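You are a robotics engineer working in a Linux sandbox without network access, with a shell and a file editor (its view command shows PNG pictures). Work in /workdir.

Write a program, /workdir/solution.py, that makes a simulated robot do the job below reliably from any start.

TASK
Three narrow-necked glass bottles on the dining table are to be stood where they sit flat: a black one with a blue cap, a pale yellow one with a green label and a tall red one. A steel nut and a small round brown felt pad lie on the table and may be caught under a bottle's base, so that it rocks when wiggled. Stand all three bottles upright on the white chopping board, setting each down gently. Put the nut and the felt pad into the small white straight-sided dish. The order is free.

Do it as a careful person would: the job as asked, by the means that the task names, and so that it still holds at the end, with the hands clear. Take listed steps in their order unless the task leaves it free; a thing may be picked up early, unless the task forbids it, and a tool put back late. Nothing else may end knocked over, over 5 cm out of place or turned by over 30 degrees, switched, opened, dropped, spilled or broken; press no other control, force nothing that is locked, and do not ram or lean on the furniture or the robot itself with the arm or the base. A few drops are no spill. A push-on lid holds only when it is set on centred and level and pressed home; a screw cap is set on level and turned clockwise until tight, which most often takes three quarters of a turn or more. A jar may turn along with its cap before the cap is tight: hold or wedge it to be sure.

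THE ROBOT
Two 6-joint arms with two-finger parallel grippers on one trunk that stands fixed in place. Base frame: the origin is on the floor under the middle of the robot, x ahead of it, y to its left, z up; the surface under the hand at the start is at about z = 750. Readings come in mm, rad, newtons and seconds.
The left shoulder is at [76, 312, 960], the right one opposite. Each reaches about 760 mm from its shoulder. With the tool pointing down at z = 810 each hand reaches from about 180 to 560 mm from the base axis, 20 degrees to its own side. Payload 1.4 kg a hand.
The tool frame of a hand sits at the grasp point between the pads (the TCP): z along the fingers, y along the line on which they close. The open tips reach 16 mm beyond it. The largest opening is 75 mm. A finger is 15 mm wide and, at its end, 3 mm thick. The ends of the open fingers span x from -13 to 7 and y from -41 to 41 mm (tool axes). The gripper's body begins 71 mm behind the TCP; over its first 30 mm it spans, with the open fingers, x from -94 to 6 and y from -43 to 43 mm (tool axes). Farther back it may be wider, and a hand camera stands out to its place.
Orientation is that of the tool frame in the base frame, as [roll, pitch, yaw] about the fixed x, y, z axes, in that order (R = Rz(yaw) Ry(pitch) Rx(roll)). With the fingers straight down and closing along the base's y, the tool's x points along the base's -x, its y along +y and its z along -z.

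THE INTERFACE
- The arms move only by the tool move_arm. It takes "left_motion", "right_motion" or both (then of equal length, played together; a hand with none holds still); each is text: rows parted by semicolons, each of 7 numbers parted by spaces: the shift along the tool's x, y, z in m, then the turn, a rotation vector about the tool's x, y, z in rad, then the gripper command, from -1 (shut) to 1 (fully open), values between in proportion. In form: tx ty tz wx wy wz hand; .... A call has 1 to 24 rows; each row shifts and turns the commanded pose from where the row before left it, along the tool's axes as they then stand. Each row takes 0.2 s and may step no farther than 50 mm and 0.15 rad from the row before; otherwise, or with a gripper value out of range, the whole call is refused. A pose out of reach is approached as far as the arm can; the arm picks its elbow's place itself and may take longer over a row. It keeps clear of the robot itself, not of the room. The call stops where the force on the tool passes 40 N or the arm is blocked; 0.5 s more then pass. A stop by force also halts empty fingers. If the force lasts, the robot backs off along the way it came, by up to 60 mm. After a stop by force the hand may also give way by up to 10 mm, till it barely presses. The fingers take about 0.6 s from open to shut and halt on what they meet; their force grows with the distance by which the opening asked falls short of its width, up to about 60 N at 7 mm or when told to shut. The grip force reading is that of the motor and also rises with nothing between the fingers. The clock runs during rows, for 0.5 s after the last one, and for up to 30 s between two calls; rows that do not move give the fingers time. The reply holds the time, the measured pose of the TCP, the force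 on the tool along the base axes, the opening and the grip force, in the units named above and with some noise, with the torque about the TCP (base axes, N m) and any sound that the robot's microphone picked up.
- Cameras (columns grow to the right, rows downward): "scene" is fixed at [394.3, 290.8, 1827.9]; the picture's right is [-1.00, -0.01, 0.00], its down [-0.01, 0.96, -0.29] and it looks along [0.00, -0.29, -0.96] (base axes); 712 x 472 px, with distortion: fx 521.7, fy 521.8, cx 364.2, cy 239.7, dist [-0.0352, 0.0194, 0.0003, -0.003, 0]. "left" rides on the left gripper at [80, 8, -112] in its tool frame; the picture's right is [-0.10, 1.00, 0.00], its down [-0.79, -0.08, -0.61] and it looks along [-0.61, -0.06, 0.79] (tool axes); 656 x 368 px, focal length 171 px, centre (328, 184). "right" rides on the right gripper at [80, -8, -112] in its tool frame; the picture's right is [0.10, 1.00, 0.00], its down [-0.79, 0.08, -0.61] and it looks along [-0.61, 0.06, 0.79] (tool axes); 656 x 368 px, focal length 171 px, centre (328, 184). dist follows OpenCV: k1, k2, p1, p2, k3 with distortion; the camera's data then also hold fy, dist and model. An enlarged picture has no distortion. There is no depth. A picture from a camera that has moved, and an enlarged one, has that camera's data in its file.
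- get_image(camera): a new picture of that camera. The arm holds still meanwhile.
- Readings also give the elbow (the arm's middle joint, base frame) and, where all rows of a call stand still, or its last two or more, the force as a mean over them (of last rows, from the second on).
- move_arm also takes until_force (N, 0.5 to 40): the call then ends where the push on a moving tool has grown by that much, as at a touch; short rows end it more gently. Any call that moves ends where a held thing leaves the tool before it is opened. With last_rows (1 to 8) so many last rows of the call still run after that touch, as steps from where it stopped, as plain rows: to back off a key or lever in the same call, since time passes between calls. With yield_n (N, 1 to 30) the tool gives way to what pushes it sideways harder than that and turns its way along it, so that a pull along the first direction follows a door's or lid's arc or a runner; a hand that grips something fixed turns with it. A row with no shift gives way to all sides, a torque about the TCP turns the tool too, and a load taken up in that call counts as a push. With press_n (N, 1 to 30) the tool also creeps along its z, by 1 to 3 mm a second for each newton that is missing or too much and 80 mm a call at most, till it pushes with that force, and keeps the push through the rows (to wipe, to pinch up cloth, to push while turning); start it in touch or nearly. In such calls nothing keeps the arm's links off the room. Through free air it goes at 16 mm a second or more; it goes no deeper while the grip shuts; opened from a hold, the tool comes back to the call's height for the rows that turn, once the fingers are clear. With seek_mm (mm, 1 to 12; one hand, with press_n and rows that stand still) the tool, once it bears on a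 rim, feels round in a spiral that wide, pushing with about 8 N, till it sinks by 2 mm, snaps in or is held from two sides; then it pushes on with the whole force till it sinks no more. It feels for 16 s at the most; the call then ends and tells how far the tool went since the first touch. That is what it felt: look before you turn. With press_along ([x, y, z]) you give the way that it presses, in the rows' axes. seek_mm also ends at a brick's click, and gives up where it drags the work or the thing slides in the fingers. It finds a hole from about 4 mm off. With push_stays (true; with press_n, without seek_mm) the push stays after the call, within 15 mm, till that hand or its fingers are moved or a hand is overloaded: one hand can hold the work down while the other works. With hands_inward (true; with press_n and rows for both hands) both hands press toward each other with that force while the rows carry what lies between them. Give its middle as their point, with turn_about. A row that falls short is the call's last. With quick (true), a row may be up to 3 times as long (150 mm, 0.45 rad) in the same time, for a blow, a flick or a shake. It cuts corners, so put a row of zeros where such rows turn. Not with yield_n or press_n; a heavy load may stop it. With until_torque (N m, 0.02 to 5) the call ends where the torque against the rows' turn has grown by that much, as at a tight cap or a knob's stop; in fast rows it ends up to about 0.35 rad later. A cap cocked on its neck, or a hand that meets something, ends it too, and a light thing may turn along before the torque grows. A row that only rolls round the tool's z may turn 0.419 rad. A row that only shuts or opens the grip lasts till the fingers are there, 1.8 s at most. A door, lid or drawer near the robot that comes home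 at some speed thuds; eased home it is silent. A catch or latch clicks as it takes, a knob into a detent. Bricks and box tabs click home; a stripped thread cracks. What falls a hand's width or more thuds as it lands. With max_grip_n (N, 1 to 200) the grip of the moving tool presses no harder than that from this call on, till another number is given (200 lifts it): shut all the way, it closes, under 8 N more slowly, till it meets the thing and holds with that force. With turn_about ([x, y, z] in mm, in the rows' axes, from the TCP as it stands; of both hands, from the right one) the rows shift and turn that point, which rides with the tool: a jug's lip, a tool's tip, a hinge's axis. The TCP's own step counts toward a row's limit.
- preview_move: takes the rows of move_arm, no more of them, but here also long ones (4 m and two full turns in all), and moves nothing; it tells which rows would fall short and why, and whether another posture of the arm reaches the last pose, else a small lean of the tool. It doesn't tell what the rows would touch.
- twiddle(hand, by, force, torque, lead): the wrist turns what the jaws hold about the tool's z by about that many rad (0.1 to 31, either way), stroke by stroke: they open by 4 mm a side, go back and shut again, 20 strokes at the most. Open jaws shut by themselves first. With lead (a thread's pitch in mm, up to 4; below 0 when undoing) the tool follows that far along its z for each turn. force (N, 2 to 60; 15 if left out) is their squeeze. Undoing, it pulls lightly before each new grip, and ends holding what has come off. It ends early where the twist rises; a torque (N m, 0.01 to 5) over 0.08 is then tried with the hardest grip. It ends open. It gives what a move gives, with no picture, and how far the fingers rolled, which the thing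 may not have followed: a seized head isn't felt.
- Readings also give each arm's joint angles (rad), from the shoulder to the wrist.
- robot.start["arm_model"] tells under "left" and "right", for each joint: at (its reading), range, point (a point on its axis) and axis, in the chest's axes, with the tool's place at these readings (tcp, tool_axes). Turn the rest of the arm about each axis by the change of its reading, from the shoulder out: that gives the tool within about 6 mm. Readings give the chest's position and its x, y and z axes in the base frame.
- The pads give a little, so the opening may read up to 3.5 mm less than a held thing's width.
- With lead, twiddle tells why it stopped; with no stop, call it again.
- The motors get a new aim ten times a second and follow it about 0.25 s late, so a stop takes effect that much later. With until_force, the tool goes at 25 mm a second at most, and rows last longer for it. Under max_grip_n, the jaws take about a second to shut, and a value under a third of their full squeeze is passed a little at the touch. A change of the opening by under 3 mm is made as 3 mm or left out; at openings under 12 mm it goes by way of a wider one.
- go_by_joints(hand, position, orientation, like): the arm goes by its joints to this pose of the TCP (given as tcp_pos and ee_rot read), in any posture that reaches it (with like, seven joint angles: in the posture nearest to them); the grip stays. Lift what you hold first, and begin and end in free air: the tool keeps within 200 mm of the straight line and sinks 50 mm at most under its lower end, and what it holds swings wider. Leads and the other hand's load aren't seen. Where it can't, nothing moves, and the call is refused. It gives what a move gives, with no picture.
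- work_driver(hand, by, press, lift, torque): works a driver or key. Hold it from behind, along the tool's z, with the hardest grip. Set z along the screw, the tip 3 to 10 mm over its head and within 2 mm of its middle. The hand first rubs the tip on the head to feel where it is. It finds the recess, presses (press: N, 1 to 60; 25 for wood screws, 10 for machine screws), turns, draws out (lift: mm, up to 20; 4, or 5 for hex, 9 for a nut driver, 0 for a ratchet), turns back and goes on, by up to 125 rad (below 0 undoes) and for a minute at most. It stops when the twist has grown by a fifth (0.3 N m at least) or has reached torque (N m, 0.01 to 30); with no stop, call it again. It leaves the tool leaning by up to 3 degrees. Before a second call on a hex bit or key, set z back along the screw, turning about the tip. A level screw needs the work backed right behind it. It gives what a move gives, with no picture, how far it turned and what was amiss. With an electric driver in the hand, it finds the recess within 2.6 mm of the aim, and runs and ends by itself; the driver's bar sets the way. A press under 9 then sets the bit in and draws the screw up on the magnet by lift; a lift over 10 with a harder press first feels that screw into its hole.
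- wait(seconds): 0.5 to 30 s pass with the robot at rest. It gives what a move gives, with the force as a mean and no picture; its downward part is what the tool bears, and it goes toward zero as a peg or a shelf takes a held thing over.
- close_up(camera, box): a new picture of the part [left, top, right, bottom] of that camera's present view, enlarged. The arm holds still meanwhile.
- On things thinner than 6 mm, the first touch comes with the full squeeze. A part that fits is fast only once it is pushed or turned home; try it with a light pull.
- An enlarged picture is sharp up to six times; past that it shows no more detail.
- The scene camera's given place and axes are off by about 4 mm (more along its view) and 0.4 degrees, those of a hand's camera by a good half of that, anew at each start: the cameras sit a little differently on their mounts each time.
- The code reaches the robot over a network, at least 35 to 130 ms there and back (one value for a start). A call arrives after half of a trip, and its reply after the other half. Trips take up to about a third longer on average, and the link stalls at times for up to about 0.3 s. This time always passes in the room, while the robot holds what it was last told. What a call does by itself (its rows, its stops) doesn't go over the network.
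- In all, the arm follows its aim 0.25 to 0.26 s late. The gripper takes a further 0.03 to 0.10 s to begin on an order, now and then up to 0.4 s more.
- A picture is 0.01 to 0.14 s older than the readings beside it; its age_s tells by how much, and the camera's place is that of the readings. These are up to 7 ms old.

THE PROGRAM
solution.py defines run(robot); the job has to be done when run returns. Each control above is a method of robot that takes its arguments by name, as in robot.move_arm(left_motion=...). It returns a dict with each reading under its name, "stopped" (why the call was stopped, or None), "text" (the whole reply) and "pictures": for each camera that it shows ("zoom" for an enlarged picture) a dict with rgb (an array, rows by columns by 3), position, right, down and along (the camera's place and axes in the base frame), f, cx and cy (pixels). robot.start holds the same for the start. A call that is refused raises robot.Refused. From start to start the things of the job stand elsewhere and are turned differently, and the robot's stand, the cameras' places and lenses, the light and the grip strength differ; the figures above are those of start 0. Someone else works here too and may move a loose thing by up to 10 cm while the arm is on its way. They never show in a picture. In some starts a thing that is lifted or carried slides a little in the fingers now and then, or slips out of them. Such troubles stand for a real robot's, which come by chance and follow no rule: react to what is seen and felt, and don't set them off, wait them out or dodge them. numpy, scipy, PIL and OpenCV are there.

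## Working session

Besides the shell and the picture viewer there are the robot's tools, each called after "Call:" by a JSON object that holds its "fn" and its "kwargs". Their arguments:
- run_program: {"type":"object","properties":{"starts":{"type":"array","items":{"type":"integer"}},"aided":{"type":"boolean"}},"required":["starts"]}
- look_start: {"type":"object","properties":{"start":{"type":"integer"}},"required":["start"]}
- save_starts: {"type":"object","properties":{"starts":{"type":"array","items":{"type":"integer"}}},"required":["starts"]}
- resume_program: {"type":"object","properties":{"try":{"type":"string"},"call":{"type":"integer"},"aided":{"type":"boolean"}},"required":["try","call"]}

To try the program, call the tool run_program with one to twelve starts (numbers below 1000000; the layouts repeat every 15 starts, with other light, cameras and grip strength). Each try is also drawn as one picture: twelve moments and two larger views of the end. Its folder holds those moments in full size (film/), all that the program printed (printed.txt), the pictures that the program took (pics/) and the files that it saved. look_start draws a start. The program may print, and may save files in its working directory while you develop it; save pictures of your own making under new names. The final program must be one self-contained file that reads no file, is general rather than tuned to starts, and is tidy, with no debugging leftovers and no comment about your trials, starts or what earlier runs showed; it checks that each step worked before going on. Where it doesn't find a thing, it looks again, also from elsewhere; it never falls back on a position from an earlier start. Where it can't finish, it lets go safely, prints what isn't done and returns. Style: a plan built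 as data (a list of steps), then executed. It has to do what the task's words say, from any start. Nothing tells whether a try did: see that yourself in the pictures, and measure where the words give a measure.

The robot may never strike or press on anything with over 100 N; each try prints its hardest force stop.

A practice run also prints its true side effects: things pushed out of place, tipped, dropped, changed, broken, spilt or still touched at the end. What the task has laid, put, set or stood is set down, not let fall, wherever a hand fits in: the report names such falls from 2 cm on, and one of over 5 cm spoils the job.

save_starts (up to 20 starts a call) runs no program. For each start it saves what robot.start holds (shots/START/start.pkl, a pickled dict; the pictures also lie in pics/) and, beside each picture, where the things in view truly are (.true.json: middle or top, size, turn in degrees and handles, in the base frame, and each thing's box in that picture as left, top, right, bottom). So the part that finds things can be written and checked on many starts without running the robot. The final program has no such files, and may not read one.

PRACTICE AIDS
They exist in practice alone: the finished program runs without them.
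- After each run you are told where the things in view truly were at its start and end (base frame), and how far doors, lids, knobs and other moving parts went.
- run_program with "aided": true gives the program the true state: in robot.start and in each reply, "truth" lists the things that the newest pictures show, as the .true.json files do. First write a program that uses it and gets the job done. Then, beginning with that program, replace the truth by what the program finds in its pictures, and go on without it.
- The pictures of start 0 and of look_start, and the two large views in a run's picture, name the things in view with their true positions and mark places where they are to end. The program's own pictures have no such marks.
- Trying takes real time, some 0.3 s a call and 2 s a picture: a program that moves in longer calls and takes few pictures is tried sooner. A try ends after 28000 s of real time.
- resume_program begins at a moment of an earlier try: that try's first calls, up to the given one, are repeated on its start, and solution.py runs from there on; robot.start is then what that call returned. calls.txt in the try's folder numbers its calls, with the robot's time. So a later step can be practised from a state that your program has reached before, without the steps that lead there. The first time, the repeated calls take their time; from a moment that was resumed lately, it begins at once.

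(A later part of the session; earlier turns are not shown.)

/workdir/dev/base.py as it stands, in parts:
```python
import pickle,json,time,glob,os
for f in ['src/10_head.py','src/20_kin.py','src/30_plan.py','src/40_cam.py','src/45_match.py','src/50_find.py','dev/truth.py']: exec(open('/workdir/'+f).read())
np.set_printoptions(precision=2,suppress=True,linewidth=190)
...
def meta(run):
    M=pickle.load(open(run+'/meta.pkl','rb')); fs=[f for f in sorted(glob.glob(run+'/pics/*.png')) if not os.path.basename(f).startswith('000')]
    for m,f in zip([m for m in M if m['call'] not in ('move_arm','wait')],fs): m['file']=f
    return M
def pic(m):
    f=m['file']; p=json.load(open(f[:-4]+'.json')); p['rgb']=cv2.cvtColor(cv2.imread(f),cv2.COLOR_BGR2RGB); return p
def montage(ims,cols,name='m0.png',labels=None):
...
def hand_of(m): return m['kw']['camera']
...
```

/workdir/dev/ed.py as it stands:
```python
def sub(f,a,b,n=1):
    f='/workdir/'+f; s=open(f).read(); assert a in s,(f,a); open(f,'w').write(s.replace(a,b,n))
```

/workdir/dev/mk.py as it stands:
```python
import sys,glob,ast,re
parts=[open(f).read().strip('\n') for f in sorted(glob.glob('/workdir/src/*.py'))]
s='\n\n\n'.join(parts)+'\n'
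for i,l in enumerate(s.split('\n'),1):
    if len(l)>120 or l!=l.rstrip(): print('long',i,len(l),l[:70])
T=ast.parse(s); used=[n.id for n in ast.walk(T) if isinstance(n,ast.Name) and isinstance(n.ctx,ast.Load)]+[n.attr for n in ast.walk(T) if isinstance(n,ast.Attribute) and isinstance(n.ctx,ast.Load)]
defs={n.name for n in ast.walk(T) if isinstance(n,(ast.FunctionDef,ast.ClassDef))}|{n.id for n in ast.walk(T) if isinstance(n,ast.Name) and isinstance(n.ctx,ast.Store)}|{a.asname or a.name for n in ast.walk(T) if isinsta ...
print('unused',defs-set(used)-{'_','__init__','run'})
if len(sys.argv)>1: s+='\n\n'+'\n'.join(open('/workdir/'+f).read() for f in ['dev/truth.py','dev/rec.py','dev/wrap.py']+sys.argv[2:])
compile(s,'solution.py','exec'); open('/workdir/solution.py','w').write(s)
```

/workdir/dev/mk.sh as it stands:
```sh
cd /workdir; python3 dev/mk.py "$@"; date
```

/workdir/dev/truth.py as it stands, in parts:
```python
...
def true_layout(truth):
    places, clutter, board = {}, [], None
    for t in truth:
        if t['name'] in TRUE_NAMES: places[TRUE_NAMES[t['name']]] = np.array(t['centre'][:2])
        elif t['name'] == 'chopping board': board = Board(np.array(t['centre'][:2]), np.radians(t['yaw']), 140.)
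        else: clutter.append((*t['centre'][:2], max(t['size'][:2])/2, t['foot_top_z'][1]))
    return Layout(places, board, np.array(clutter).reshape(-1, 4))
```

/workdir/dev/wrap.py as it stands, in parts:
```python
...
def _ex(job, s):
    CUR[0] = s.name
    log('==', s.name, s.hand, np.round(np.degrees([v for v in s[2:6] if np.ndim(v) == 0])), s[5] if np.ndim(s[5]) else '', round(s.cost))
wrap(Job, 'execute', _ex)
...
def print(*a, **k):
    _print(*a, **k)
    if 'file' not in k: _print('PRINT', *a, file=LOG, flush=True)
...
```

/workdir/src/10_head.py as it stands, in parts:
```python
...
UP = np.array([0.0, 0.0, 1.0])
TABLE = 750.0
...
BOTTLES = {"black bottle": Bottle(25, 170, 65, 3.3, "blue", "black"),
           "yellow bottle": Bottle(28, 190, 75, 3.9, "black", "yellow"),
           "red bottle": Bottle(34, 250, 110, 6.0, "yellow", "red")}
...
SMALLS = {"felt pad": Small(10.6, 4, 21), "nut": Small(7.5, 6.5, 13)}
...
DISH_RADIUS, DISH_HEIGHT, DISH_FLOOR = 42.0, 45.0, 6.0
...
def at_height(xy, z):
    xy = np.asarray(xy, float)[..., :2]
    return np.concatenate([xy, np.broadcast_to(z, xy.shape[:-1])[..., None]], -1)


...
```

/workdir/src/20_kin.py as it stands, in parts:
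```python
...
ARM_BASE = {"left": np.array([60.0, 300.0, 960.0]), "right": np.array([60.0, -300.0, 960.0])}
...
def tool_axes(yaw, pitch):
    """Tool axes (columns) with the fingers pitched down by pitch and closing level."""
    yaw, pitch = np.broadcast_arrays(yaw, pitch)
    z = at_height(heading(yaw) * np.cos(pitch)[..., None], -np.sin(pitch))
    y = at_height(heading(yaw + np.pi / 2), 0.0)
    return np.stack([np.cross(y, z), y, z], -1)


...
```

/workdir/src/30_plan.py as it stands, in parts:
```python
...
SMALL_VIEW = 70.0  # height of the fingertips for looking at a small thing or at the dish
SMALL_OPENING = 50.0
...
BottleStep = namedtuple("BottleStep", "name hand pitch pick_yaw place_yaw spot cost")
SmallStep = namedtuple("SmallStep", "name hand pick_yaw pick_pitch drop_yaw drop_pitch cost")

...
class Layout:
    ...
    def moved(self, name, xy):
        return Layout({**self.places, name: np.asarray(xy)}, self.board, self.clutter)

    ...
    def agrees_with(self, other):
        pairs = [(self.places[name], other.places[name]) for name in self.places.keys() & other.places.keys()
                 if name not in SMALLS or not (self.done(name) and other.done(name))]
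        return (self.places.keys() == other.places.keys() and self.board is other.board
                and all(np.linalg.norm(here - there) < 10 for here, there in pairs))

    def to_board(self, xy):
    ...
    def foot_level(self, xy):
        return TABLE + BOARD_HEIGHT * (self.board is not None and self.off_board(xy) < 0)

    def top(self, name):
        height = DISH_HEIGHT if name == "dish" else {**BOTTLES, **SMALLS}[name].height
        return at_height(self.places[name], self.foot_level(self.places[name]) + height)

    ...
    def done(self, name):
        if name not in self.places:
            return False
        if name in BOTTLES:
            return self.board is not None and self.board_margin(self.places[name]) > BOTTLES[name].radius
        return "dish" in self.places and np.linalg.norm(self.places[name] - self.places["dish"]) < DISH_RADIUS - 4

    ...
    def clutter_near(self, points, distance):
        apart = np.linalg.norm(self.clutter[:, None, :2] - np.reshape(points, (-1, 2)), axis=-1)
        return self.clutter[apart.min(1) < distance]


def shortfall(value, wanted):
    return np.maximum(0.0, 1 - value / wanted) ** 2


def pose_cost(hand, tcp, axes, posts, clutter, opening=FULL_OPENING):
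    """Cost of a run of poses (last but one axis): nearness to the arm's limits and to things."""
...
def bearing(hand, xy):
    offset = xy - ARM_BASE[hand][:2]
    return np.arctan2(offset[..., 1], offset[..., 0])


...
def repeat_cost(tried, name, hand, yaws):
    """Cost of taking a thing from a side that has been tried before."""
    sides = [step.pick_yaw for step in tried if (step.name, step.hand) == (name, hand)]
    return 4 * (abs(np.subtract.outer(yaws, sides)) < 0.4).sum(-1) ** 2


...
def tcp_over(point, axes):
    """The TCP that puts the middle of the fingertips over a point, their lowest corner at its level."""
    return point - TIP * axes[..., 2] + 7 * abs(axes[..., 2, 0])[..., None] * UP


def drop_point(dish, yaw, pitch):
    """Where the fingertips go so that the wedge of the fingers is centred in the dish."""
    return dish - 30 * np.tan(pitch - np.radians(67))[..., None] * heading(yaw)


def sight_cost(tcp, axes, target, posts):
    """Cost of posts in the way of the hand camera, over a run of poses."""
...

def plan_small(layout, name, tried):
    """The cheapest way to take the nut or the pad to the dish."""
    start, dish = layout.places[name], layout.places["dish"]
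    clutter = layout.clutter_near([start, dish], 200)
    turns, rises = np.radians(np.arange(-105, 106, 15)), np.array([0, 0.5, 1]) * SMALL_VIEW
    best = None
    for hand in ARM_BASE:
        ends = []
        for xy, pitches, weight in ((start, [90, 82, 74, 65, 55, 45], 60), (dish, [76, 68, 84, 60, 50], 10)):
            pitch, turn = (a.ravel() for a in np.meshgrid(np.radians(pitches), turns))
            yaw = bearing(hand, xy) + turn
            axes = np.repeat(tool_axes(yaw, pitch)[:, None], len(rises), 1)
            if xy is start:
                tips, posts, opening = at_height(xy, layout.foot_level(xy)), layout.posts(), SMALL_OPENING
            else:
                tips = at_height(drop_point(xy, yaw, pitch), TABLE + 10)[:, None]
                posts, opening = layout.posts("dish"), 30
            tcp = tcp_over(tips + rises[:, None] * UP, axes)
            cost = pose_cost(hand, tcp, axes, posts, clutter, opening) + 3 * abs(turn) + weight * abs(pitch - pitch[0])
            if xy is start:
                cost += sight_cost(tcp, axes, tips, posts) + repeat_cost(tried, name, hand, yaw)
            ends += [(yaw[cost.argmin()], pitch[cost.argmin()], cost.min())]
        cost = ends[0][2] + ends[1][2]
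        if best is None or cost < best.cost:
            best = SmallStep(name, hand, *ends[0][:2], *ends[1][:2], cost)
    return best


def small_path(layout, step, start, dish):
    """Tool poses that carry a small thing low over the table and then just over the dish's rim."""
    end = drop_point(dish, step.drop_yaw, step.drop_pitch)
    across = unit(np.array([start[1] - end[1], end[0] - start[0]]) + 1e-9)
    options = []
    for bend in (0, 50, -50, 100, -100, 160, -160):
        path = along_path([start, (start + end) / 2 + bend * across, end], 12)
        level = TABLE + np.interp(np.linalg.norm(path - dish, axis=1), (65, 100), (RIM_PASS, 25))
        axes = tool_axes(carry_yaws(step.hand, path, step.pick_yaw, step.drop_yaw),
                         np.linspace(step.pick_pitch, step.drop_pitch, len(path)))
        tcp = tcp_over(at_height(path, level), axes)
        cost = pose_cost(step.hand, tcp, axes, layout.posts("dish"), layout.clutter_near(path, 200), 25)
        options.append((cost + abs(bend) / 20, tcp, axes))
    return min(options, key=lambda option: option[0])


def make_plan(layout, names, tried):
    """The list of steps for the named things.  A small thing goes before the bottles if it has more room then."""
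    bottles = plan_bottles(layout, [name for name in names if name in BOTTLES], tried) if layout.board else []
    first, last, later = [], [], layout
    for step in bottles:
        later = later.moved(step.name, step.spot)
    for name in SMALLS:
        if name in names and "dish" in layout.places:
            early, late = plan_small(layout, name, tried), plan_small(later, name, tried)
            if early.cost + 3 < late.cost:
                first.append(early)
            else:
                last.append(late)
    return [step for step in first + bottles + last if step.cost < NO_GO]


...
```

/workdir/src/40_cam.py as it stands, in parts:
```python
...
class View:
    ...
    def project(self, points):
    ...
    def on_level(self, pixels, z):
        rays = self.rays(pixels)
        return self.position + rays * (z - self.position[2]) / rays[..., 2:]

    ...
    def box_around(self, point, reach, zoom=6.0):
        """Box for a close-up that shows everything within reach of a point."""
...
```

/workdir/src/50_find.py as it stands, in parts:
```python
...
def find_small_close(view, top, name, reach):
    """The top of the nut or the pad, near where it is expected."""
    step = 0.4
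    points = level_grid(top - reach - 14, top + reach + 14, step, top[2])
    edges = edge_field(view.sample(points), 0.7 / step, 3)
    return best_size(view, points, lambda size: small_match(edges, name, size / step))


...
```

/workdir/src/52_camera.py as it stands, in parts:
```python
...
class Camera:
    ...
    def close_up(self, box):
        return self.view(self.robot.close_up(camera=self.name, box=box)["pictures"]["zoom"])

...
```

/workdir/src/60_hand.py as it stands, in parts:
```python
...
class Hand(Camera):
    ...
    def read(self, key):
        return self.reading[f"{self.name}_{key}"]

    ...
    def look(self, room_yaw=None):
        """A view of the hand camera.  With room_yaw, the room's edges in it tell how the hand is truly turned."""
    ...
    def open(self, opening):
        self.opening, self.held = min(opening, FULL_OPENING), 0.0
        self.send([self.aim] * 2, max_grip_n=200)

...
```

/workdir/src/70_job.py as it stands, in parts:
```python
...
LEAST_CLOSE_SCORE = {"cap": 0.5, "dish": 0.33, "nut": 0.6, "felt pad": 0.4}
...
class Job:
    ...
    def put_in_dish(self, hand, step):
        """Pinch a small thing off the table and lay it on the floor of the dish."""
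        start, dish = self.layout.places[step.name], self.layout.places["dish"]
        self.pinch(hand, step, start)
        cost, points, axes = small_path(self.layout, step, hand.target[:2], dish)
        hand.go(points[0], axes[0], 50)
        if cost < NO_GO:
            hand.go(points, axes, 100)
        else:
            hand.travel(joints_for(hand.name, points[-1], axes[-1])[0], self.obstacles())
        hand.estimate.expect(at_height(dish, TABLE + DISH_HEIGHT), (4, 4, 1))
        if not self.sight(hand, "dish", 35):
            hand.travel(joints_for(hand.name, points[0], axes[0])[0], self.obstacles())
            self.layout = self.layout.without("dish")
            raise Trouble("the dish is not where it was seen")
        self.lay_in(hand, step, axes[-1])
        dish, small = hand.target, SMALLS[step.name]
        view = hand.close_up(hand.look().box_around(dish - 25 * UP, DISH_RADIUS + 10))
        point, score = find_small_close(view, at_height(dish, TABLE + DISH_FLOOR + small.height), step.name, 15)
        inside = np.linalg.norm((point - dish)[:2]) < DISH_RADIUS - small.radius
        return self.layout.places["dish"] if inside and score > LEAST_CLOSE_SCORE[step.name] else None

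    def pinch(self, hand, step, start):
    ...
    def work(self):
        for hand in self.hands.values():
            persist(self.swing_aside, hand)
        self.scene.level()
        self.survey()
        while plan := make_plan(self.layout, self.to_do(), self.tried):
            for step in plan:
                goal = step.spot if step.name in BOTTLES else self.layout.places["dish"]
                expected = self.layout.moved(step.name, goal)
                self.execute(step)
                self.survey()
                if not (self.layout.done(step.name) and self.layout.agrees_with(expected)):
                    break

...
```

View /workdir/m0.png

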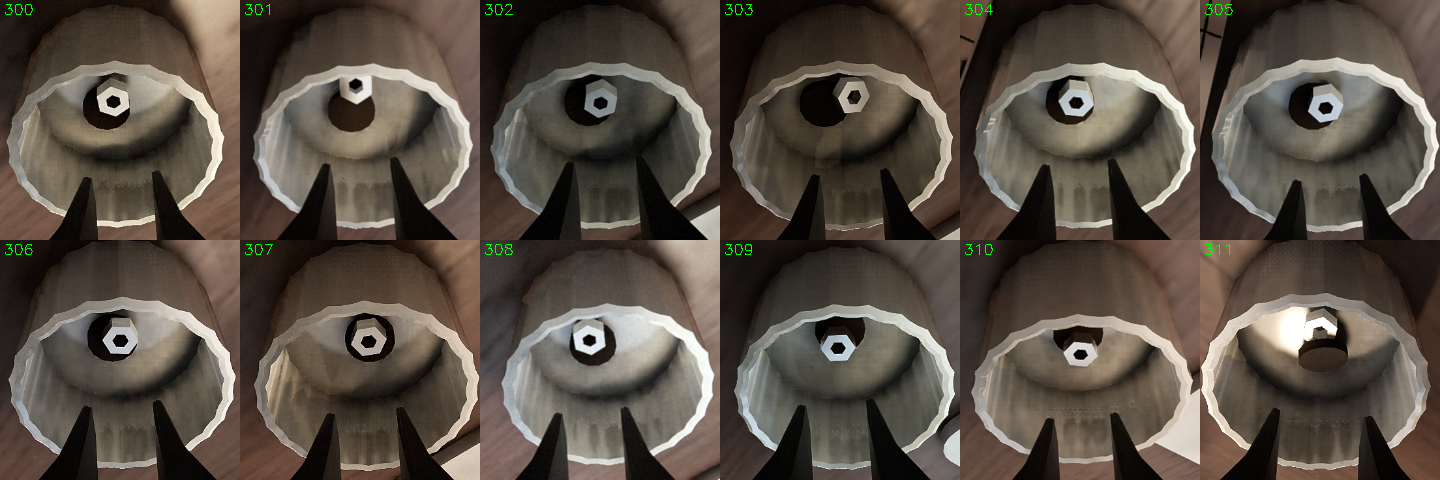

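```bash
cd /workdir; cat > /tmp/e.py <<'EOF'
exec(open('/workdir/dev/ed.py').read())
sub('src/30_plan.py','"name hand pick_yaw pick_pitch drop_yaw drop_pitch cost"','"name hand pick_yaw pick_pitch drop_yaw drop_pitch spot cost"')
sub('src/30_plan.py','''        pairs = [(self.places[name], other.places[name]) for name in self.places.keys() & other.places.keys()
                 if name not in SMALLS or not (self.done(name) and other.done(name))]
        return (self.places.keys() == other.places.keys() and self.board is other.board
                and all(np.linalg.norm(here - there) < 10 for here, there in pairs))
''','''        return (self.places.keys() == other.places.keys() and self.board is other.board
                and all(np.linalg.norm(xy - other.places[name]) < 10 for name, xy in self.places.items()))
''')
s=open('src/30_plan.py').read()
a=s.index('def plan_small('); b=s.index('def small_path(')
s=s[:a]+'''def plan_small(layout, name, tried):
    """The cheapest way to take the nut or the pad to the dish and lay it beside what is there."""
    start, dish = layout.places[name], layout.places["dish"]
    clutter = layout.clutter_near([start, dish], 200)
    others = [layout.places[other] for other in SMALLS if other != name and other in layout.places]
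    pitch, turn = (a.ravel() for a in np.meshgrid(np.radians([90, 82, 74, 65, 55, 45]),
                                                  np.radians(np.arange(-105, 106, 15))))
    rises = np.array([0, 0.5, 1])[:, None] * SMALL_VIEW * UP
    best = None
    for hand in ARM_BASE:
        pick_yaw, drop_yaw = bearing(hand, start) + turn, bearing(hand, dish) + turn
        tips, axes = at_height(start, layout.foot_level(start)), tool_axes(pick_yaw, pitch)[:, None].repeat(3, 1)
        tcp, posts = tcp_over(tips + rises, axes), layout.posts()
        pick = pose_cost(hand, tcp, axes, posts, clutter, SMALL_OPENING) + sight_cost(tcp, axes, tips, posts)
        pick += 3 * abs(turn) + 60 * (pitch[0] - pitch) + repeat_cost(tried, name, hand, pick_yaw)
        spots, axes = drop_point(dish, drop_yaw, pitch), tool_axes(drop_yaw, pitch)[:, None].repeat(3, 1)
        tcp = tcp_over(at_height(spots, TABLE + 10)[:, None] + rises, axes)
        drop = pose_cost(hand, tcp, axes, layout.posts("dish"), clutter, 30) + 3 * abs(turn) + 20 * (pitch[0] - pitch)
        drop += sum(50 * shortfall(np.linalg.norm(spots - other, axis=1), 26) for other in others)
        i, k = pick.argmin(), drop.argmin()
        if best is None or pick[i] + drop[k] < best.cost:
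            best = SmallStep(name, hand, pick_yaw[i], pitch[i], drop_yaw[k], pitch[k], spots[k], pick[i] + drop[k])
    return best


'''+s[b:]
open('src/30_plan.py','w').write(s)
sub('src/30_plan.py','''            if early.cost + 3 < late.cost:
                first.append(early)
            else:
                last.append(late)
''','''            steps, step = (first, early) if early.cost + 3 < late.cost else (last, late)
            steps.append(step)
            layout, later = layout.moved(name, step.spot), later.moved(name, step.spot)
''')
sub('src/70_job.py','''                goal = step.spot if step.name in BOTTLES else self.layout.places["dish"]
                expected = self.layout.moved(step.name, goal)
''','''                expected = self.layout.moved(step.name, step.spot)
''')
sub('src/70_job.py','''        dish, small = hand.target, SMALLS[step.name]
        view = hand.close_up(hand.look().box_around(dish - 25 * UP, DISH_RADIUS + 10))
        point, score = find_small_close(view, at_height(dish, TABLE + DISH_FLOOR + small.height), step.name, 15)
        inside = np.linalg.norm((point - dish)[:2]) < DISH_RADIUS - small.radius
        return self.layout.places["dish"] if inside and score > LEAST_CLOSE_SCORE[step.name] else None
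''','''        rim, small = hand.target, SMALLS[step.name]
        view = hand.close_up(hand.look().box_around(rim - 25 * UP, DISH_RADIUS + 10))
        point, score = find_small_close(view, at_height(rim, TABLE + DISH_FLOOR + small.height), step.name, 15)
        offset = (view.on_level(view.project(point), TABLE + DISH_FLOOR + small.height) - rim)[:2]
        inside = np.linalg.norm(offset) < DISH_RADIUS - small.radius
        return dish + offset if inside and score > LEAST_CLOSE_SCORE[step.name] else None
''')
EOF
python3 /tmp/e.py; cat dev/plans.py | head -30; sh dev/mk.sh dev
```

```text
exec(open('dev/base.py').read())
np.set_printoptions(precision=0)
for s in range(15):
    L=true_layout(json.load(open(f'shots/{s}/pics/000_scene.true.json'))['things'])
    t=time.time(); P=make_plan(L,[*BOTTLES,*SMALLS],[])
    D=lambda a:int(round(np.degrees(a)))
    print(s,'%.1fs'%(time.time()-t),' | '.join((f'{p.name[:3]} {p.hand[0]} p{D(p.pitch)} {D(p.pick_yaw)} c{p.cost:.0f}' if p.name in BOTTLES else f'{p.name[:3]} {p.hand[0]} {D(p.pick_yaw)}/{D(p.pick_pitch)} c{p.cost:.0f}') for p in P))
    for p in P:
        if p.name in BOTTLES: L=L.moved(p.name,p.spot)
    rng=np.random.default_rng(0); C=[]
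    for n in SMALLS:
        while len(C)<(15 if n=='felt pad' else 30):
            xy=L.places[n]+rng.uniform(40,100)*heading(rng.uniform(0,7))
            if xy[0]<260 or np.all(abs(L.to_board(xy))<BOARD_HALF+15) or np.linalg.norm(xy-L.places['dish'])<65: continue
            C.append(plan_small(L.moved(n,xy),n,[]).cost)
    print('    moved:',np.sort(C)[-8:])
unused set()
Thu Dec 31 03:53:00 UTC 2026
```

```bash
cd /workdir; cat > /tmp/e.py <<'EOF'
exec(open('/workdir/dev/ed.py').read())
sub('src/70_job.py','''        point, score = find_small_close(view, at_height(rim, TABLE + DISH_FLOOR + small.height), step.name, 15)
        offset = (view.on_level(view.project(point), TABLE + DISH_FLOOR + small.height) - rim)[:2]
''','''        top = at_height(rim[:2] + step.spot - dish, TABLE + DISH_FLOOR + small.height)
        point, score = find_small_close(view, top, step.name, 15)
        offset = (view.on_level(view.project(point), top[2]) - rim)[:2]
''')
EOF
python3 /tmp/e.py; sed -i 's/for v in s\[2:6\] if np.ndim(v) == 0\])), s\[5\] if np.ndim(s\[5\]) else/for v in s[2:6] if np.ndim(v) == 0])), s.spot if 1 else/' dev/wrap.py; sh dev/mk.sh dev; cat > dev/plans2.py <<'EOF'
exec(open('dev/base.py').read())
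for s in range(15):
    L=true_layout(json.load(open(f'shots/{s}/pics/000_scene.true.json'))['things'])
    P=make_plan(L,[*BOTTLES,*SMALLS],[]); D=lambda a:int(round(np.degrees(a))); S=[p for p in P if p.name in SMALLS]
    print(s,''.join(p.name[0] for p in P),' | '.join(f'{p.name[:3]} {p.hand[0]} {D(p.pick_yaw)}/{D(p.pick_pitch)} -> {D(p.drop_yaw)}/{D(p.drop_pitch)} c{p.cost:.0f}' for p in S),'sep %.0f'%np.linalg.norm(S[0].spot-S[1].spot))
EOF
python3 dev/plans2.py
```

```text
unused set()
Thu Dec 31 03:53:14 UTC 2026
0 byrfn fel r 9/90 -> 55/90 c0 | nut l -88/90 -> -71/90 c5 sep 23
1 ybrfn fel r 0/90 -> 34/90 c0 | nut l -42/90 -> -165/90 c6 sep 25
2 fyrbn fel r 29/90 -> 45/82 c3 | nut l -38/90 -> -99/90 c6 sep 20
3 ybrfn fel r 25/90 -> 43/90 c0 | nut l 7/90 -> -88/90 c5 sep 23
4 yrbfn fel r 25/90 -> 45/90 c1 | nut l 31/90 -> -86/90 c5 sep 23
5 yrbfn fel r 0/90 -> 33/90 c0 | nut l -26/90 -> -167/90 c8 sep 25
6 byrfn fel r -14/90 -> 44/90 c2 | nut l -30/90 -> -79/90 c3 sep 22
7 bryfn fel l -120/90 -> -37/90 c7 | nut l -6/90 -> -142/90 c8 sep 20
8 byrfn fel r 8/90 -> 6/90 c3 | nut l -1/90 -> -113/90 c5 sep 22
9 byrfn fel l -148/90 -> -49/74 c24 | nut r 139/90 -> 94/90 c15 sep 16
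10 ybrfn fel r 6/90 -> 30/90 c0 | nut r -49/90 -> 135/90 c13 sep 20
11 nbyrf nut r 1/90 -> 144/90 c33 | fel r -55/90 -> 39/90 c3 sep 20
12 yrbfn fel r 32/90 -> 40/90 c0 | nut l -23/90 -> -87/90 c3 sep 23
13 yrbfn fel r 8/90 -> 41/90 c0 | nut l -77/65 -> -82/90 c34 sep 22
14 nbyrf nut l -18/90 -> -80/90 c2 | fel r -56/90 -> 43/90 c5 sep 22
```

Call:
{"fn": "run_program", "kwargs": {"starts": [315,316,317,320,322,323,324,325,326,327,328,329], "aided": true}}

```text
start 315: the program ran to its end; ended at 243 s after 208 calls; force stops 0; side effects: none; picture: runs/025_start315/film.png
truly, at the start (base frame, mm): soy sauce bottle middle [423.0, 269.0, 835.0], turned -45.0 degrees; chopping board middle [582.0, 63.0, 755.0], turned 85.0 degrees; steel nut middle [398.0, -16.0, 753.0], turned 4.0 degrees; ramekin middle [325.0, 73.0, 773.0], turned -121.0 degrees; salad dressing bottle middle [411.0, -239.0, 845.0], turned -138.0 degrees; felt pad middle [506.0, -228.0, 752.0], turned -155.0 degrees; rosehip syrup bottle middle [586.0, 278.0, 875.0], turned 102.0 degrees; used cereal bowl middle [600.0, 400.0, 780.0], turned -90.0 degrees
truly, at the end (base frame, mm): soy sauce bottle middle [534.0, 106.0, 846.0], turned -63.0 degrees; chopping board middle [582.0, 63.0, 755.0], turned 85.0 degrees; steel nut middle [320.0, 90.0, 757.0], turned 22.0 degrees; ramekin middle [325.0, 75.0, 773.0], turned -119.0 degrees; salad dressing bottle middle [534.0, -5.0, 856.0], turned -117.0 degrees; felt pad middle [317.0, 66.0, 756.0], turned -109.0 degrees; rosehip syrup bottle middle [626.0, 104.0, 886.0], turned 79.0 degrees
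Done: the bottles stand on the board, and the nut and the felt pad lie in the dish.

start 316: the program ran to its end; ended at 241 s after 220 calls; force stops 0; side effects: none; picture: runs/025_start316/film.png
truly, at the start (base frame, mm): soy sauce bottle middle [414.0, 216.0, 835.0], turned 46.0 degrees; chopping board middle [633.0, 58.0, 755.0], turned 3.0 degrees; steel nut middle [328.0, 60.0, 753.0], turned 49.0 degrees; ramekin middle [312.0, -130.0, 773.0], turned -10.0 degrees; salad dressing bottle middle [330.0, -327.0, 845.0], turned -176.0 degrees; felt pad middle [488.0, -301.0, 752.0], turned -66.0 degrees; rosehip syrup bottle middle [553.0, 230.0, 875.0], turned 31.0 degrees; used cereal bowl middle [600.0, 400.0, 780.0], turned -90.0 degrees
truly, at the end (base frame, mm): soy sauce bottle middle [548.0, 92.0, 846.0], turned 37.0 degrees; chopping board middle [633.0, 58.0, 755.0], turned 3.0 degrees; steel nut middle [322.0, -125.0, 757.0], turned -75.0 degrees; ramekin middle [312.0, -129.0, 773.0], turned -11.0 degrees; salad dressing bottle middle [585.0, 10.0, 856.0], turned -132.0 degrees; felt pad middle [301.0, -137.0, 756.0], turned -34.0 degrees; rosehip syrup bottle middle [649.0, 94.0, 886.0], turned 23.0 degrees
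Done: the bottles stand on the board, and the nut and the felt pad lie in the dish.

start 317: the program ran to its end; ended at 258 s after 223 calls; force stops 0; side effects: none; picture: runs/025_start317/film.png
truly, at the start (base frame, mm): soy sauce bottle middle [404.0, 244.0, 835.0], turned 100.0 degrees; chopping board middle [590.0, -30.0, 755.0], turned -90.0 degrees; steel nut middle [277.0, 132.0, 753.0], turned 101.0 degrees; ramekin middle [395.0, 31.0, 773.0], turned -24.0 degrees; salad dressing bottle middle [389.0, -339.0, 845.0], turned 61.0 degrees; felt pad middle [400.0, -110.0, 752.0], turned -23.0 degrees; rosehip syrup bottle middle [505.0, 256.0, 875.0], turned 96.0 degrees
truly, at the end (base frame, mm): soy sauce bottle middle [550.0, 60.0, 846.0], turned 83.0 degrees; chopping board middle [590.0, -30.0, 755.0], turned -90.0 degrees; steel nut middle [389.0, 15.0, 757.0], turned -155.0 degrees; ramekin middle [395.0, 31.0, 773.0], turned -24.0 degrees; salad dressing bottle middle [549.0, -58.0, 856.0], turned 94.0 degrees; felt pad middle [384.0, 39.0, 756.0], turned 60.0 degrees; rosehip syrup bottle middle [629.0, 14.0, 886.0], turned 75.0 degrees
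felt pad: the felt pad is not where it was seen
Done: the bottles stand on the board, and the nut and the felt pad lie in the dish.

start 320: the program ran to its end; ended at 271 s after 232 calls; force stops 0; side effects: none; picture: runs/025_start320/film.png
truly, at the start (base frame, mm): soy sauce bottle middle [342.0, 70.0, 835.0], turned -180.0 degrees; chopping board middle [590.0, -80.0, 755.0], turned -90.0 degrees; steel nut middle [323.0, 169.0, 753.0], turned 43.0 degrees; ramekin middle [297.0, -146.0, 773.0], turned 167.0 degrees; salad dressing bottle middle [487.0, -390.0, 845.0], turned 154.0 degrees; felt pad middle [343.0, -302.0, 752.0], turned -94.0 degrees; rosehip syrup bottle middle [712.0, 180.0, 875.0], turned -117.0 degrees
truly, at the end (base frame, mm): soy sauce bottle middle [547.0, -13.0, 846.0], turned -173.0 degrees; chopping board middle [590.0, -80.0, 755.0], turned -90.0 degrees; steel nut middle [309.0, -142.0, 757.0], turned -100.0 degrees; ramekin middle [297.0, -144.0, 773.0], turned 169.0 degrees; salad dressing bottle middle [550.0, -102.0, 856.0], turned -169.0 degrees; felt pad middle [281.0, -153.0, 756.0], turned -59.0 degrees; rosehip syrup bottle middle [635.0, 7.0, 886.0], turned -164.0 degrees
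red bottle: the left hand lost its grip
Done: the bottles stand on the board, and the nut and the felt pad lie in the dish.

start 322: the program ran to its end; ended at 262 s after 234 calls; force stops 0; side effects: none; picture: runs/025_start322/film.png
truly, at the start (base frame, mm): soy sauce bottle middle [288.0, 222.0, 835.0], turned 125.0 degrees; chopping board middle [586.0, -7.0, 755.0], turned -85.0 degrees; steel nut middle [415.0, 263.0, 753.0], turned 127.0 degrees; ramekin middle [390.0, 53.0, 773.0], turned -115.0 degrees; salad dressing bottle middle [513.0, -271.0, 845.0], turned 51.0 degrees; felt pad middle [394.0, -36.0, 752.0], turned 79.0 degrees; rosehip syrup bottle middle [524.0, 311.0, 875.0], turned -72.0 degrees
truly, at the end (base frame, mm): soy sauce bottle middle [556.0, 69.0, 846.0], turned 95.0 degrees; chopping board middle [586.0, -7.0, 755.0], turned -85.0 degrees; steel nut middle [400.0, 60.0, 757.0], turned -30.0 degrees; ramekin middle [392.0, 52.0, 773.0], turned -115.0 degrees; salad dressing bottle middle [558.0, -60.0, 856.0], turned 74.0 degrees; felt pad middle [381.0, 58.0, 756.0], turned 163.0 degrees; rosehip syrup bottle middle [630.0, -1.0, 886.0], turned -101.0 degrees
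nut: the nut is not where it was seen
Done: the bottles stand on the board, and the nut and the felt pad lie in the dish.

start 323: the program ran to its end; ended at 256 s after 212 calls; force stops 0; side effects: none; picture: runs/025_start323/film.png
truly, at the start (base frame, mm): soy sauce bottle middle [301.0, 165.0, 835.0], turned 91.0 degrees; chopping board middle [579.0, 25.0, 755.0], turned -91.0 degrees; steel nut middle [413.0, 296.0, 753.0], turned -90.0 degrees; ramekin middle [353.0, 68.0, 773.0], turned 62.0 degrees; salad dressing bottle middle [369.0, -60.0, 845.0], turned -9.0 degrees; felt pad middle [353.0, -257.0, 752.0], turned 67.0 degrees; rosehip syrup bottle middle [546.0, 246.0, 875.0], turned -99.0 degrees; used cereal bowl middle [600.0, 450.0, 780.0], turned -90.0 degrees
truly, at the end (base frame, mm): soy sauce bottle middle [617.0, 44.0, 846.0], turned 60.0 degrees; chopping board middle [579.0, 25.0, 755.0], turned -91.0 degrees; steel nut middle [359.0, 82.0, 757.0], turned 156.0 degrees; ramekin middle [355.0, 69.0, 773.0], turned 63.0 degrees; salad dressing bottle middle [524.0, -17.0, 856.0], turned 6.0 degrees; felt pad middle [342.0, 68.0, 756.0], turned 66.0 degrees; rosehip syrup bottle middle [537.0, 89.0, 886.0], turned -116.0 degrees
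Done: the bottles stand on the board, and the nut and the felt pad lie in the dish.

start 324: the program ran to its end; ended at 335 s after 288 calls; force stops 0; side effects: none; picture: runs/025_start324/film.png
truly, at the start (base frame, mm): soy sauce bottle middle [311.0, 90.0, 835.0], turned 6.0 degrees; chopping board middle [576.0, 24.0, 755.0], turned 87.0 degrees; steel nut middle [377.0, 68.0, 753.0], turned 142.0 degrees; ramekin middle [387.0, -82.0, 773.0], turned 131.0 degrees; salad dressing bottle middle [427.0, -306.0, 845.0], turned -125.0 degrees; felt pad middle [306.0, -96.0, 752.0], turned 58.0 degrees; rosehip syrup bottle middle [455.0, 275.0, 875.0], turned 24.0 degrees
truly, at the end (base frame, mm): soy sauce bottle middle [511.0, 37.0, 846.0], turned 40.0 degrees; chopping board middle [576.0, 24.0, 755.0], turned 87.0 degrees; steel nut middle [392.0, -93.0, 760.0], turned 112.0 degrees; ramekin middle [387.0, -82.0, 773.0], turned 131.0 degrees; salad dressing bottle middle [538.0, -55.0, 856.0], turned -96.0 degrees; felt pad middle [383.0, -81.0, 756.0], turned 157.0 degrees; rosehip syrup bottle middle [607.0, 27.0, 886.0], turned 0.0 degrees
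black bottle: the right hand lost its grip
black bottle: the left hand lost its grip
Done: the bottles stand on the board, and the nut and the felt pad lie in the dish.

start 325: the program ran to its end; ended at 246 s after 210 calls; force stops 0; side effects: none; picture: runs/025_start325/film.png
truly, at the start (base frame, mm): soy sauce bottle middle [442.0, 110.0, 835.0], turned 25.0 degrees; chopping board middle [590.0, 20.0, 755.0], turned -90.0 degrees; steel nut middle [340.0, 116.0, 753.0], turned 70.0 degrees; ramekin middle [425.0, -88.0, 773.0], turned 71.0 degrees; salad dressing bottle middle [297.0, -215.0, 845.0], turned -123.0 degrees; felt pad middle [450.0, -256.0, 752.0], turned -94.0 degrees; rosehip syrup bottle middle [717.0, 272.0, 875.0], turned -41.0 degrees; used cereal bowl middle [600.0, 450.0, 780.0], turned -90.0 degrees
truly, at the end (base frame, mm): soy sauce bottle middle [550.0, 55.0, 846.0], turned 21.0 degrees; chopping board middle [590.0, 20.0, 755.0], turned -90.0 degrees; steel nut middle [437.0, -97.0, 757.0], turned -112.0 degrees; ramekin middle [425.0, -88.0, 773.0], turned 70.0 degrees; salad dressing bottle middle [584.0, -23.0, 856.0], turned -74.0 degrees; felt pad middle [412.0, -95.0, 756.0], turned -71.0 degrees; rosehip syrup bottle middle [627.0, 101.0, 886.0], turned -57.0 degrees
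Done: the bottles stand on the board, and the nut and the felt pad lie in the dish.

start 326: the program ran to its end; ended at 246 s after 228 calls; force stops 0; side effects: none; picture: runs/025_start326/film.png
truly, at the start (base frame, mm): soy sauce bottle middle [467.0, 206.0, 835.0], turned 153.0 degrees; chopping board middle [629.0, -37.0, 755.0], turned -98.0 degrees; steel nut middle [457.0, -62.0, 753.0], turned -90.0 degrees; ramekin middle [383.0, -42.0, 773.0], turned 69.0 degrees; salad dressing bottle middle [326.0, -307.0, 845.0], turned -74.0 degrees; felt pad middle [530.0, -255.0, 752.0], turned 119.0 degrees; rosehip syrup bottle middle [663.0, 194.0, 875.0], turned 70.0 degrees; used cereal bowl middle [600.0, 350.0, 780.0], turned -90.0 degrees
truly, at the end (base frame, mm): soy sauce bottle middle [677.0, -20.0, 846.0], turned 127.0 degrees; chopping board middle [629.0, -37.0, 755.0], turned -98.0 degrees; steel nut middle [376.0, -30.0, 757.0], turned -160.0 degrees; ramekin middle [383.0, -42.0, 773.0], turned 69.0 degrees; salad dressing bottle middle [581.0, -56.0, 856.0], turned -41.0 degrees; felt pad middle [376.0, -49.0, 756.0], turned 93.0 degrees; rosehip syrup bottle middle [598.0, 36.0, 886.0], turned 54.0 degrees
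Done: the bottles stand on the board, and the nut and the felt pad lie in the dish.

start 327: the program ran to its end; ended at 369 s after 293 calls; force stops 0; side effects: none; picture: runs/025_start327/film.png
truly, at the start (base frame, mm): soy sauce bottle middle [515.0, 223.0, 835.0], turned 150.0 degrees; chopping board middle [590.0, -80.0, 755.0], turned -90.0 degrees; steel nut middle [418.0, 147.0, 753.0], turned 84.0 degrees; ramekin middle [405.0, -11.0, 773.0], turned -66.0 degrees; salad dressing bottle middle [327.0, -260.0, 845.0], turned 73.0 degrees; felt pad middle [303.0, -149.0, 752.0], turned 48.0 degrees; rosehip syrup bottle middle [523.0, 132.0, 875.0], turned 21.0 degrees; used cereal bowl middle [600.0, 350.0, 780.0], turned -90.0 degrees
truly, at the end (base frame, mm): soy sauce bottle middle [546.0, -5.0, 846.0], turned 125.0 degrees; chopping board middle [590.0, -80.0, 755.0], turned -90.0 degrees; ramekin middle [406.0, -11.0, 773.0], turned -65.0 degrees; salad dressing bottle middle [542.0, -116.0, 856.0], turned 68.0 degrees; felt pad middle [395.0, -19.0, 756.0], turned 57.0 degrees; rosehip syrup bottle middle [645.0, -50.0, 886.0], turned 1.0 degrees
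yellow bottle: the fingers missed the yellow bottle
Not done: the nut is not seen in the dish.

start 328: the program ran to its end; ended at 244 s after 206 calls; force stops 0; side effects: none; picture: runs/025_start328/film.png
truly, at the start (base frame, mm): soy sauce bottle middle [354.0, 91.0, 835.0], turned 149.0 degrees; chopping board middle [619.0, 1.0, 755.0], turned 85.0 degrees; steel nut middle [323.0, 16.0, 753.0], turned 35.0 degrees; ramekin middle [339.0, -58.0, 773.0], turned 15.0 degrees; salad dressing bottle middle [347.0, -168.0, 845.0], turned 133.0 degrees; felt pad middle [495.0, -237.0, 752.0], turned 9.0 degrees; rosehip syrup bottle middle [610.0, 239.0, 875.0], turned 39.0 degrees
truly, at the end (base frame, mm): soy sauce bottle middle [659.0, -33.0, 846.0], turned 120.0 degrees; chopping board middle [619.0, 1.0, 755.0], turned 85.0 degrees; steel nut middle [341.0, -44.0, 757.0], turned 30.0 degrees; ramekin middle [340.0, -58.0, 773.0], turned 15.0 degrees; salad dressing bottle middle [569.0, -77.0, 856.0], turned 155.0 degrees; felt pad middle [330.0, -68.0, 756.0], turned 42.0 degrees; rosehip syrup bottle middle [582.0, 35.0, 886.0], turned 18.0 degrees
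Done: the bottles stand on the board, and the nut and the felt pad lie in the dish.

start 329: the program ran to its end; ended at 252 s after 227 calls; force stops 0; side effects: none; picture: runs/025_start329/film.png
truly, at the start (base frame, mm): soy sauce bottle middle [321.0, 297.0, 835.0], turned 147.0 degrees; chopping board middle [590.0, 70.0, 755.0], turned -90.0 degrees; steel nut middle [454.0, 174.0, 753.0], turned -46.0 degrees; ramekin middle [338.0, -37.0, 773.0], turned -59.0 degrees; salad dressing bottle middle [338.0, -205.0, 845.0], turned 174.0 degrees; felt pad middle [306.0, -134.0, 752.0], turned 42.0 degrees; rosehip syrup bottle middle [566.0, 275.0, 875.0], turned -99.0 degrees; used cereal bowl middle [600.0, 500.0, 780.0], turned -90.0 degrees; egg cup middle [600.0, -350.0, 776.0], turned -90.0 degrees
truly, at the end (base frame, mm): soy sauce bottle middle [546.0, 151.0, 846.0], turned 124.0 degrees; chopping board middle [590.0, 70.0, 755.0], turned -90.0 degrees; steel nut middle [338.0, -26.0, 757.0], turned -101.0 degrees; ramekin middle [340.0, -34.0, 773.0], turned -57.0 degrees; salad dressing bottle middle [543.0, 41.0, 856.0], turned -153.0 degrees; felt pad middle [330.0, -47.0, 756.0], turned 83.0 degrees; rosehip syrup bottle middle [632.0, 154.0, 886.0], turned -111.0 degrees
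felt pad: the felt pad is not where it was seen
Done: the bottles stand on the board, and the nut and the felt pad lie in the dish.
```

```bash
cd /workdir; cut -c1-175 runs/025_start327/log.txt | grep -v " sl [0-9]" | sed -n '1,24p;/== felt/,$p'
```

```text
 10 SURVEY dis [405 -14]3 bla [514 221]2 yel [ 327 -262]2 red [523 129]3 fel [ 302 -152]3 nut [417 144]3 board (array([588., -88.]), 270, 140) clutter 18
      scores boa 0.78 dis 0.94 bot 0.97 bot 0.88 bot 0.83 sma 0.95 sma 0.94
== yellow bottle left [ 30. -65. -40.] [ 548. -116.] 7
 14 sight cap 0.51 miss [ 4.4 -4.3  9.3] rel [-20.3   4.7  67.9] off [ -2  17   9 -23  -2   1] | [ 327 -260  750  940] t0
 17 sight cap 0.56 miss [ 11.4 -34.3  -3.9] rel [-30.4  -7.5  65.2] off [  11  -14   34    4   -4 -105] | [ 327 -260  750  940] t0
 20 sight cap 0.66 miss [ 0.5  1.5 13.3] rel [-24.2   0.6 -16.4] off [  -9  120 -117   17    9 -116] | [ 327 -260  750  940] t0
 24 at        [ 341.4 -310.1  912. ] e [-0.   0.7 -2. ] w 0.0 -0.0 op 75.0 | [ 327 -260  750  940] t0
PRINT yellow bottle: the fingers missed the yellow bottle
 25 TROUBLE   [ 341.4 -310.3  912.4] e [-0.   0.5 -1.6] w 0.0 -0.1 op 26.9 | [ 328 -260  750  940] t0
 25 to open   [ 341.4 -310.3  912.4] e [ 0. -0. -0.] w 0.0 0.4 op 26.9 | [ 328 -260  750  940] t0
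 26 opened    [ 341.5 -310.3  912.5] e [ 0.1 -0.   0.1] w 0.0 0.4 op 75.0 | [ 327 -260  750  940] t0
 27 backed    [ 312.  -247.4  947.4] e [ 0.5  0.2 -5. ] w 0.0 0.1 op 75.0 | [ 327 -260  750  940] t0
 36 SURVEY dis [405 -14]3 bla [514 222]1 yel [ 327 -262]2 red [523 129]3 fel [ 302 -152]3 nut [417 144]3 board (array([588., -88.]), 270, 140) clutter 18
      scores boa 0.79 dis 0.94 bot 0.96 bot 0.88 bot 0.84 sma 0.95 sma 0.94
== red bottle right [30. 43. 24.] [628. -52.] 6
 40 sight cap 0.97 miss [-4.5 10.9 18. ] rel [-32.5  10.5  60.9] off [ -9  31  17 -43  -9   5] | [ 523  132  750 1000] t0
 43 sight cap 1.01 miss [-6.3 -8.8 -3.9] rel [-12.9  -0.   36.2] off [ -9   7   6  47 -14 -50] | [ 523  132  750 1000] t0
 46 sight cap 1.00 miss [ 2.7 -0.4 -1.2] rel [-14.2  -1.7  -5.5] off [ 13  -4  18  46 -40 -36] | [ 523  132  750 1000] t0
 48 at        [511.3 131.9 984.4] e [0.1 0.8 1.1] w 0.0 -0.0 op 75.0 | [ 523  132  750 1000] t0
 49 shut      [511.7 131.6 984.3] e [0.5 0.5 1. ] w 0.0 -0.0 op 30.1 | [ 523  132  750 1000] t0
 50 taken     [512.5 130.8 988.2] e [ 0.8 -0.8 -1.1] w 6.4 6.4 op 30.1 | [ 522  131  750 1001] t1
 72 to open   [630.7 -51.3 992.4] e [ 2.1  0.3 -2.8] w 0.0 -0.9 op 30.1 | [ 644  -51  761 1012] t1
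 73 opened    [629.3 -51.5 990.7] e [ 0.7  0.2 -4.6] w 0.0 -0.6 op 60.3 | [ 645  -50  761 1011] t0
 76 sight cap 0.98 miss [ 2.7 -1.8 -2.1] rel [-23.5  -1.4  68.2] off [ 18 -12  19  54 -34 -32] | [ 646  -50  761 1011] t0
== felt pad right [31. 90. 40. 90.] [395.  -21.7] 0
176 sight sma 0.76 miss [-14.8   1.2  -4. ] rel [14.5  7.1 83.2] off [  9  17 -30  63 -35 -33] | [ 303 -149  750  754] t0
179 sight sma 0.70 miss [-0.1  2.  -2.9] rel [ 0.7  2.1 28.6] off [  7  15 -29  64 -35 -33] | [ 303 -149  750  754] t0
182 touched   [ 296.4 -147.6  767. ] e [0.  0.8 8.9] w 0.0 -6.4 op 50.1 | [ 303 -149  750  754] t0
184 sight sma 0.68 miss [ 0.1  0.2 -2.5] rel [ 1.5 -0.6 12.5] off [  7  19 -33  62 -35 -33] | [ 303 -149  750  754] t0
184 at        [ 297.5 -146.9  766.4] e [0.  0.8 8.9] w 0.0 -6.4 op 50.1 | [ 303 -149  750  754] t0
185 shut      [ 298.  -146.8  766.5] e [0.5 0.9 9. ] w 0.0 -6.6 op 20.9 | [ 303 -149  750  754] t0
189 sight rim 0.76 miss [-8.3  4.4 -2.9] rel [-7.2  7.5 29.6] off [ -1  22 -39  66 -37 -34] | [405 -11 750 795] t0
192 to open   [390.4 -20.  773.8] e [1.1 0.7 3.8] w 0.0 -0.7 op 20.9 | [395 -19 755 759] t0
193 opened    [389.6 -20.2 774. ] e [0.3 0.5 4. ] w 0.0 -1.3 op 27.8 | [396 -19 754 758] t0
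      scores sma 0.85
205 SURVEY dis [405 -12]2 bla [546  -7]2 yel [ 541 -118]2 red [646 -53]4 fel [394 -27]8 nut [417 144]3 board (array([588., -88.]), 270, 140) clutter 19
      scores boa 0.65 dis 0.93 bot 0.96 bot 0.83 bot 0.46 sma 0.74 sma 0.94
== nut left [-24.  90. -87.  90.] [404.2  -0.9] 3
208 sight sma 0.92 miss [ 3.2 -2.6 -3.9] rel [ 6.9  1.5 82.5] off [  15    7   -4    3  -19 -105] | [418 147 750 756] t0
211 sight sma 0.89 miss [ 0.2 -0.6  0. ] rel [ 0.1  1.2 25.6] off [  16    8   -4    3  -19 -105] | [418 147 750 756] t0
214 touched   [418.3 142.8 763.9] e [ 0.2 -0.2  5.9] w 0.0 -3.0 op 50.4 | [418 147 750 756] t0
216 sight sma 0.88 miss [-1.   1.2  2.4] rel [-0.4  0.5  9.1] off [  15    1    0    5  -19 -106] | [418 147 750 756] t0
216 at        [417.6 142.8 765.7] e [ 0.2 -0.2  5.9] w 0.0 -3.0 op 50.4 | [418 147 750 756] t0
217 shut      [418.1 142.4 765.5] e [ 0.7 -0.6  5.8] w 0.0 -3.3 op 13.1 | [418 146 750 757] t0
221 sight rim 0.59 miss [ 2.  -5.6  2.8] rel [-18.6   2.9  29. ] off [  17    0    5    2  -18 -106] | [406 -11 750 795] t0
223 to open   [407.3  -5.2 774.9] e [ 0.8 -1.   4.9] w 0.0 -0.7 op 13.1 | [405  -2 758 764] t0
224 opened    [408.   -4.9 775.3] e [ 1.5 -0.7  5.4] w 0.0 -1.6 op 20.0 | [406  -2 754 760] t0
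      scores sma 0.51
SEARCH {'nut'}
      scores boa 0.65 dis 0.93 bot 0.96 bot 0.83 bot 0.47 sma 0.69 sma 0.42 boa 0.46 dis 0.97 bot 0.94 bot 0.37 bot 0.47 sma 0.38 sma 0.56 boa 0.46 dis 0.97 bot 0.93 bot 0.37 
      scores boa 0.65 dis 0.94 bot 0.90 bot 0.84 bot 0.29 sma 0.32 sma 0.77 boa 0.66 dis 0.93 bot 0.89 bot 0.84 bot 0.28 sma 0.32 sma 0.76 boa 0.59 dis 0.93 bot 0.34 bot 0.83 
293 SURVEY dis [405 -14]3 bla [546  -7]2 yel [ 541 -118]2 red [646 -53]4 fel [393 -27]8 nut - board (array([588., -88.]), 270, 140) clutter 19
PRINT Not done: the nut is not seen in the dish.
real 721 {'move_arm': 455, 'get_image': 57, 'close_up': 90} calls 293
```

```bash
cd /workdir; python3 - <<'EOF'
exec(open('/workdir/dev/base.py').read())
M=meta('/workdir/runs/025_start327'); ims=[];lab=[]
for m in M:
    if 'file' in m and (m['n'] in (13,14,16,17,19,20) or 224<m['n']<229 or m['n']==4):
        im=pic(m)['rgb']; ims.append(cv2.resize(im,(492,276))); lab.append(f"{m['n']} {m['call']} {hand_of(m)}")
montage(ims,3,labels=lab)
EOF
```

```text
(no output)
```

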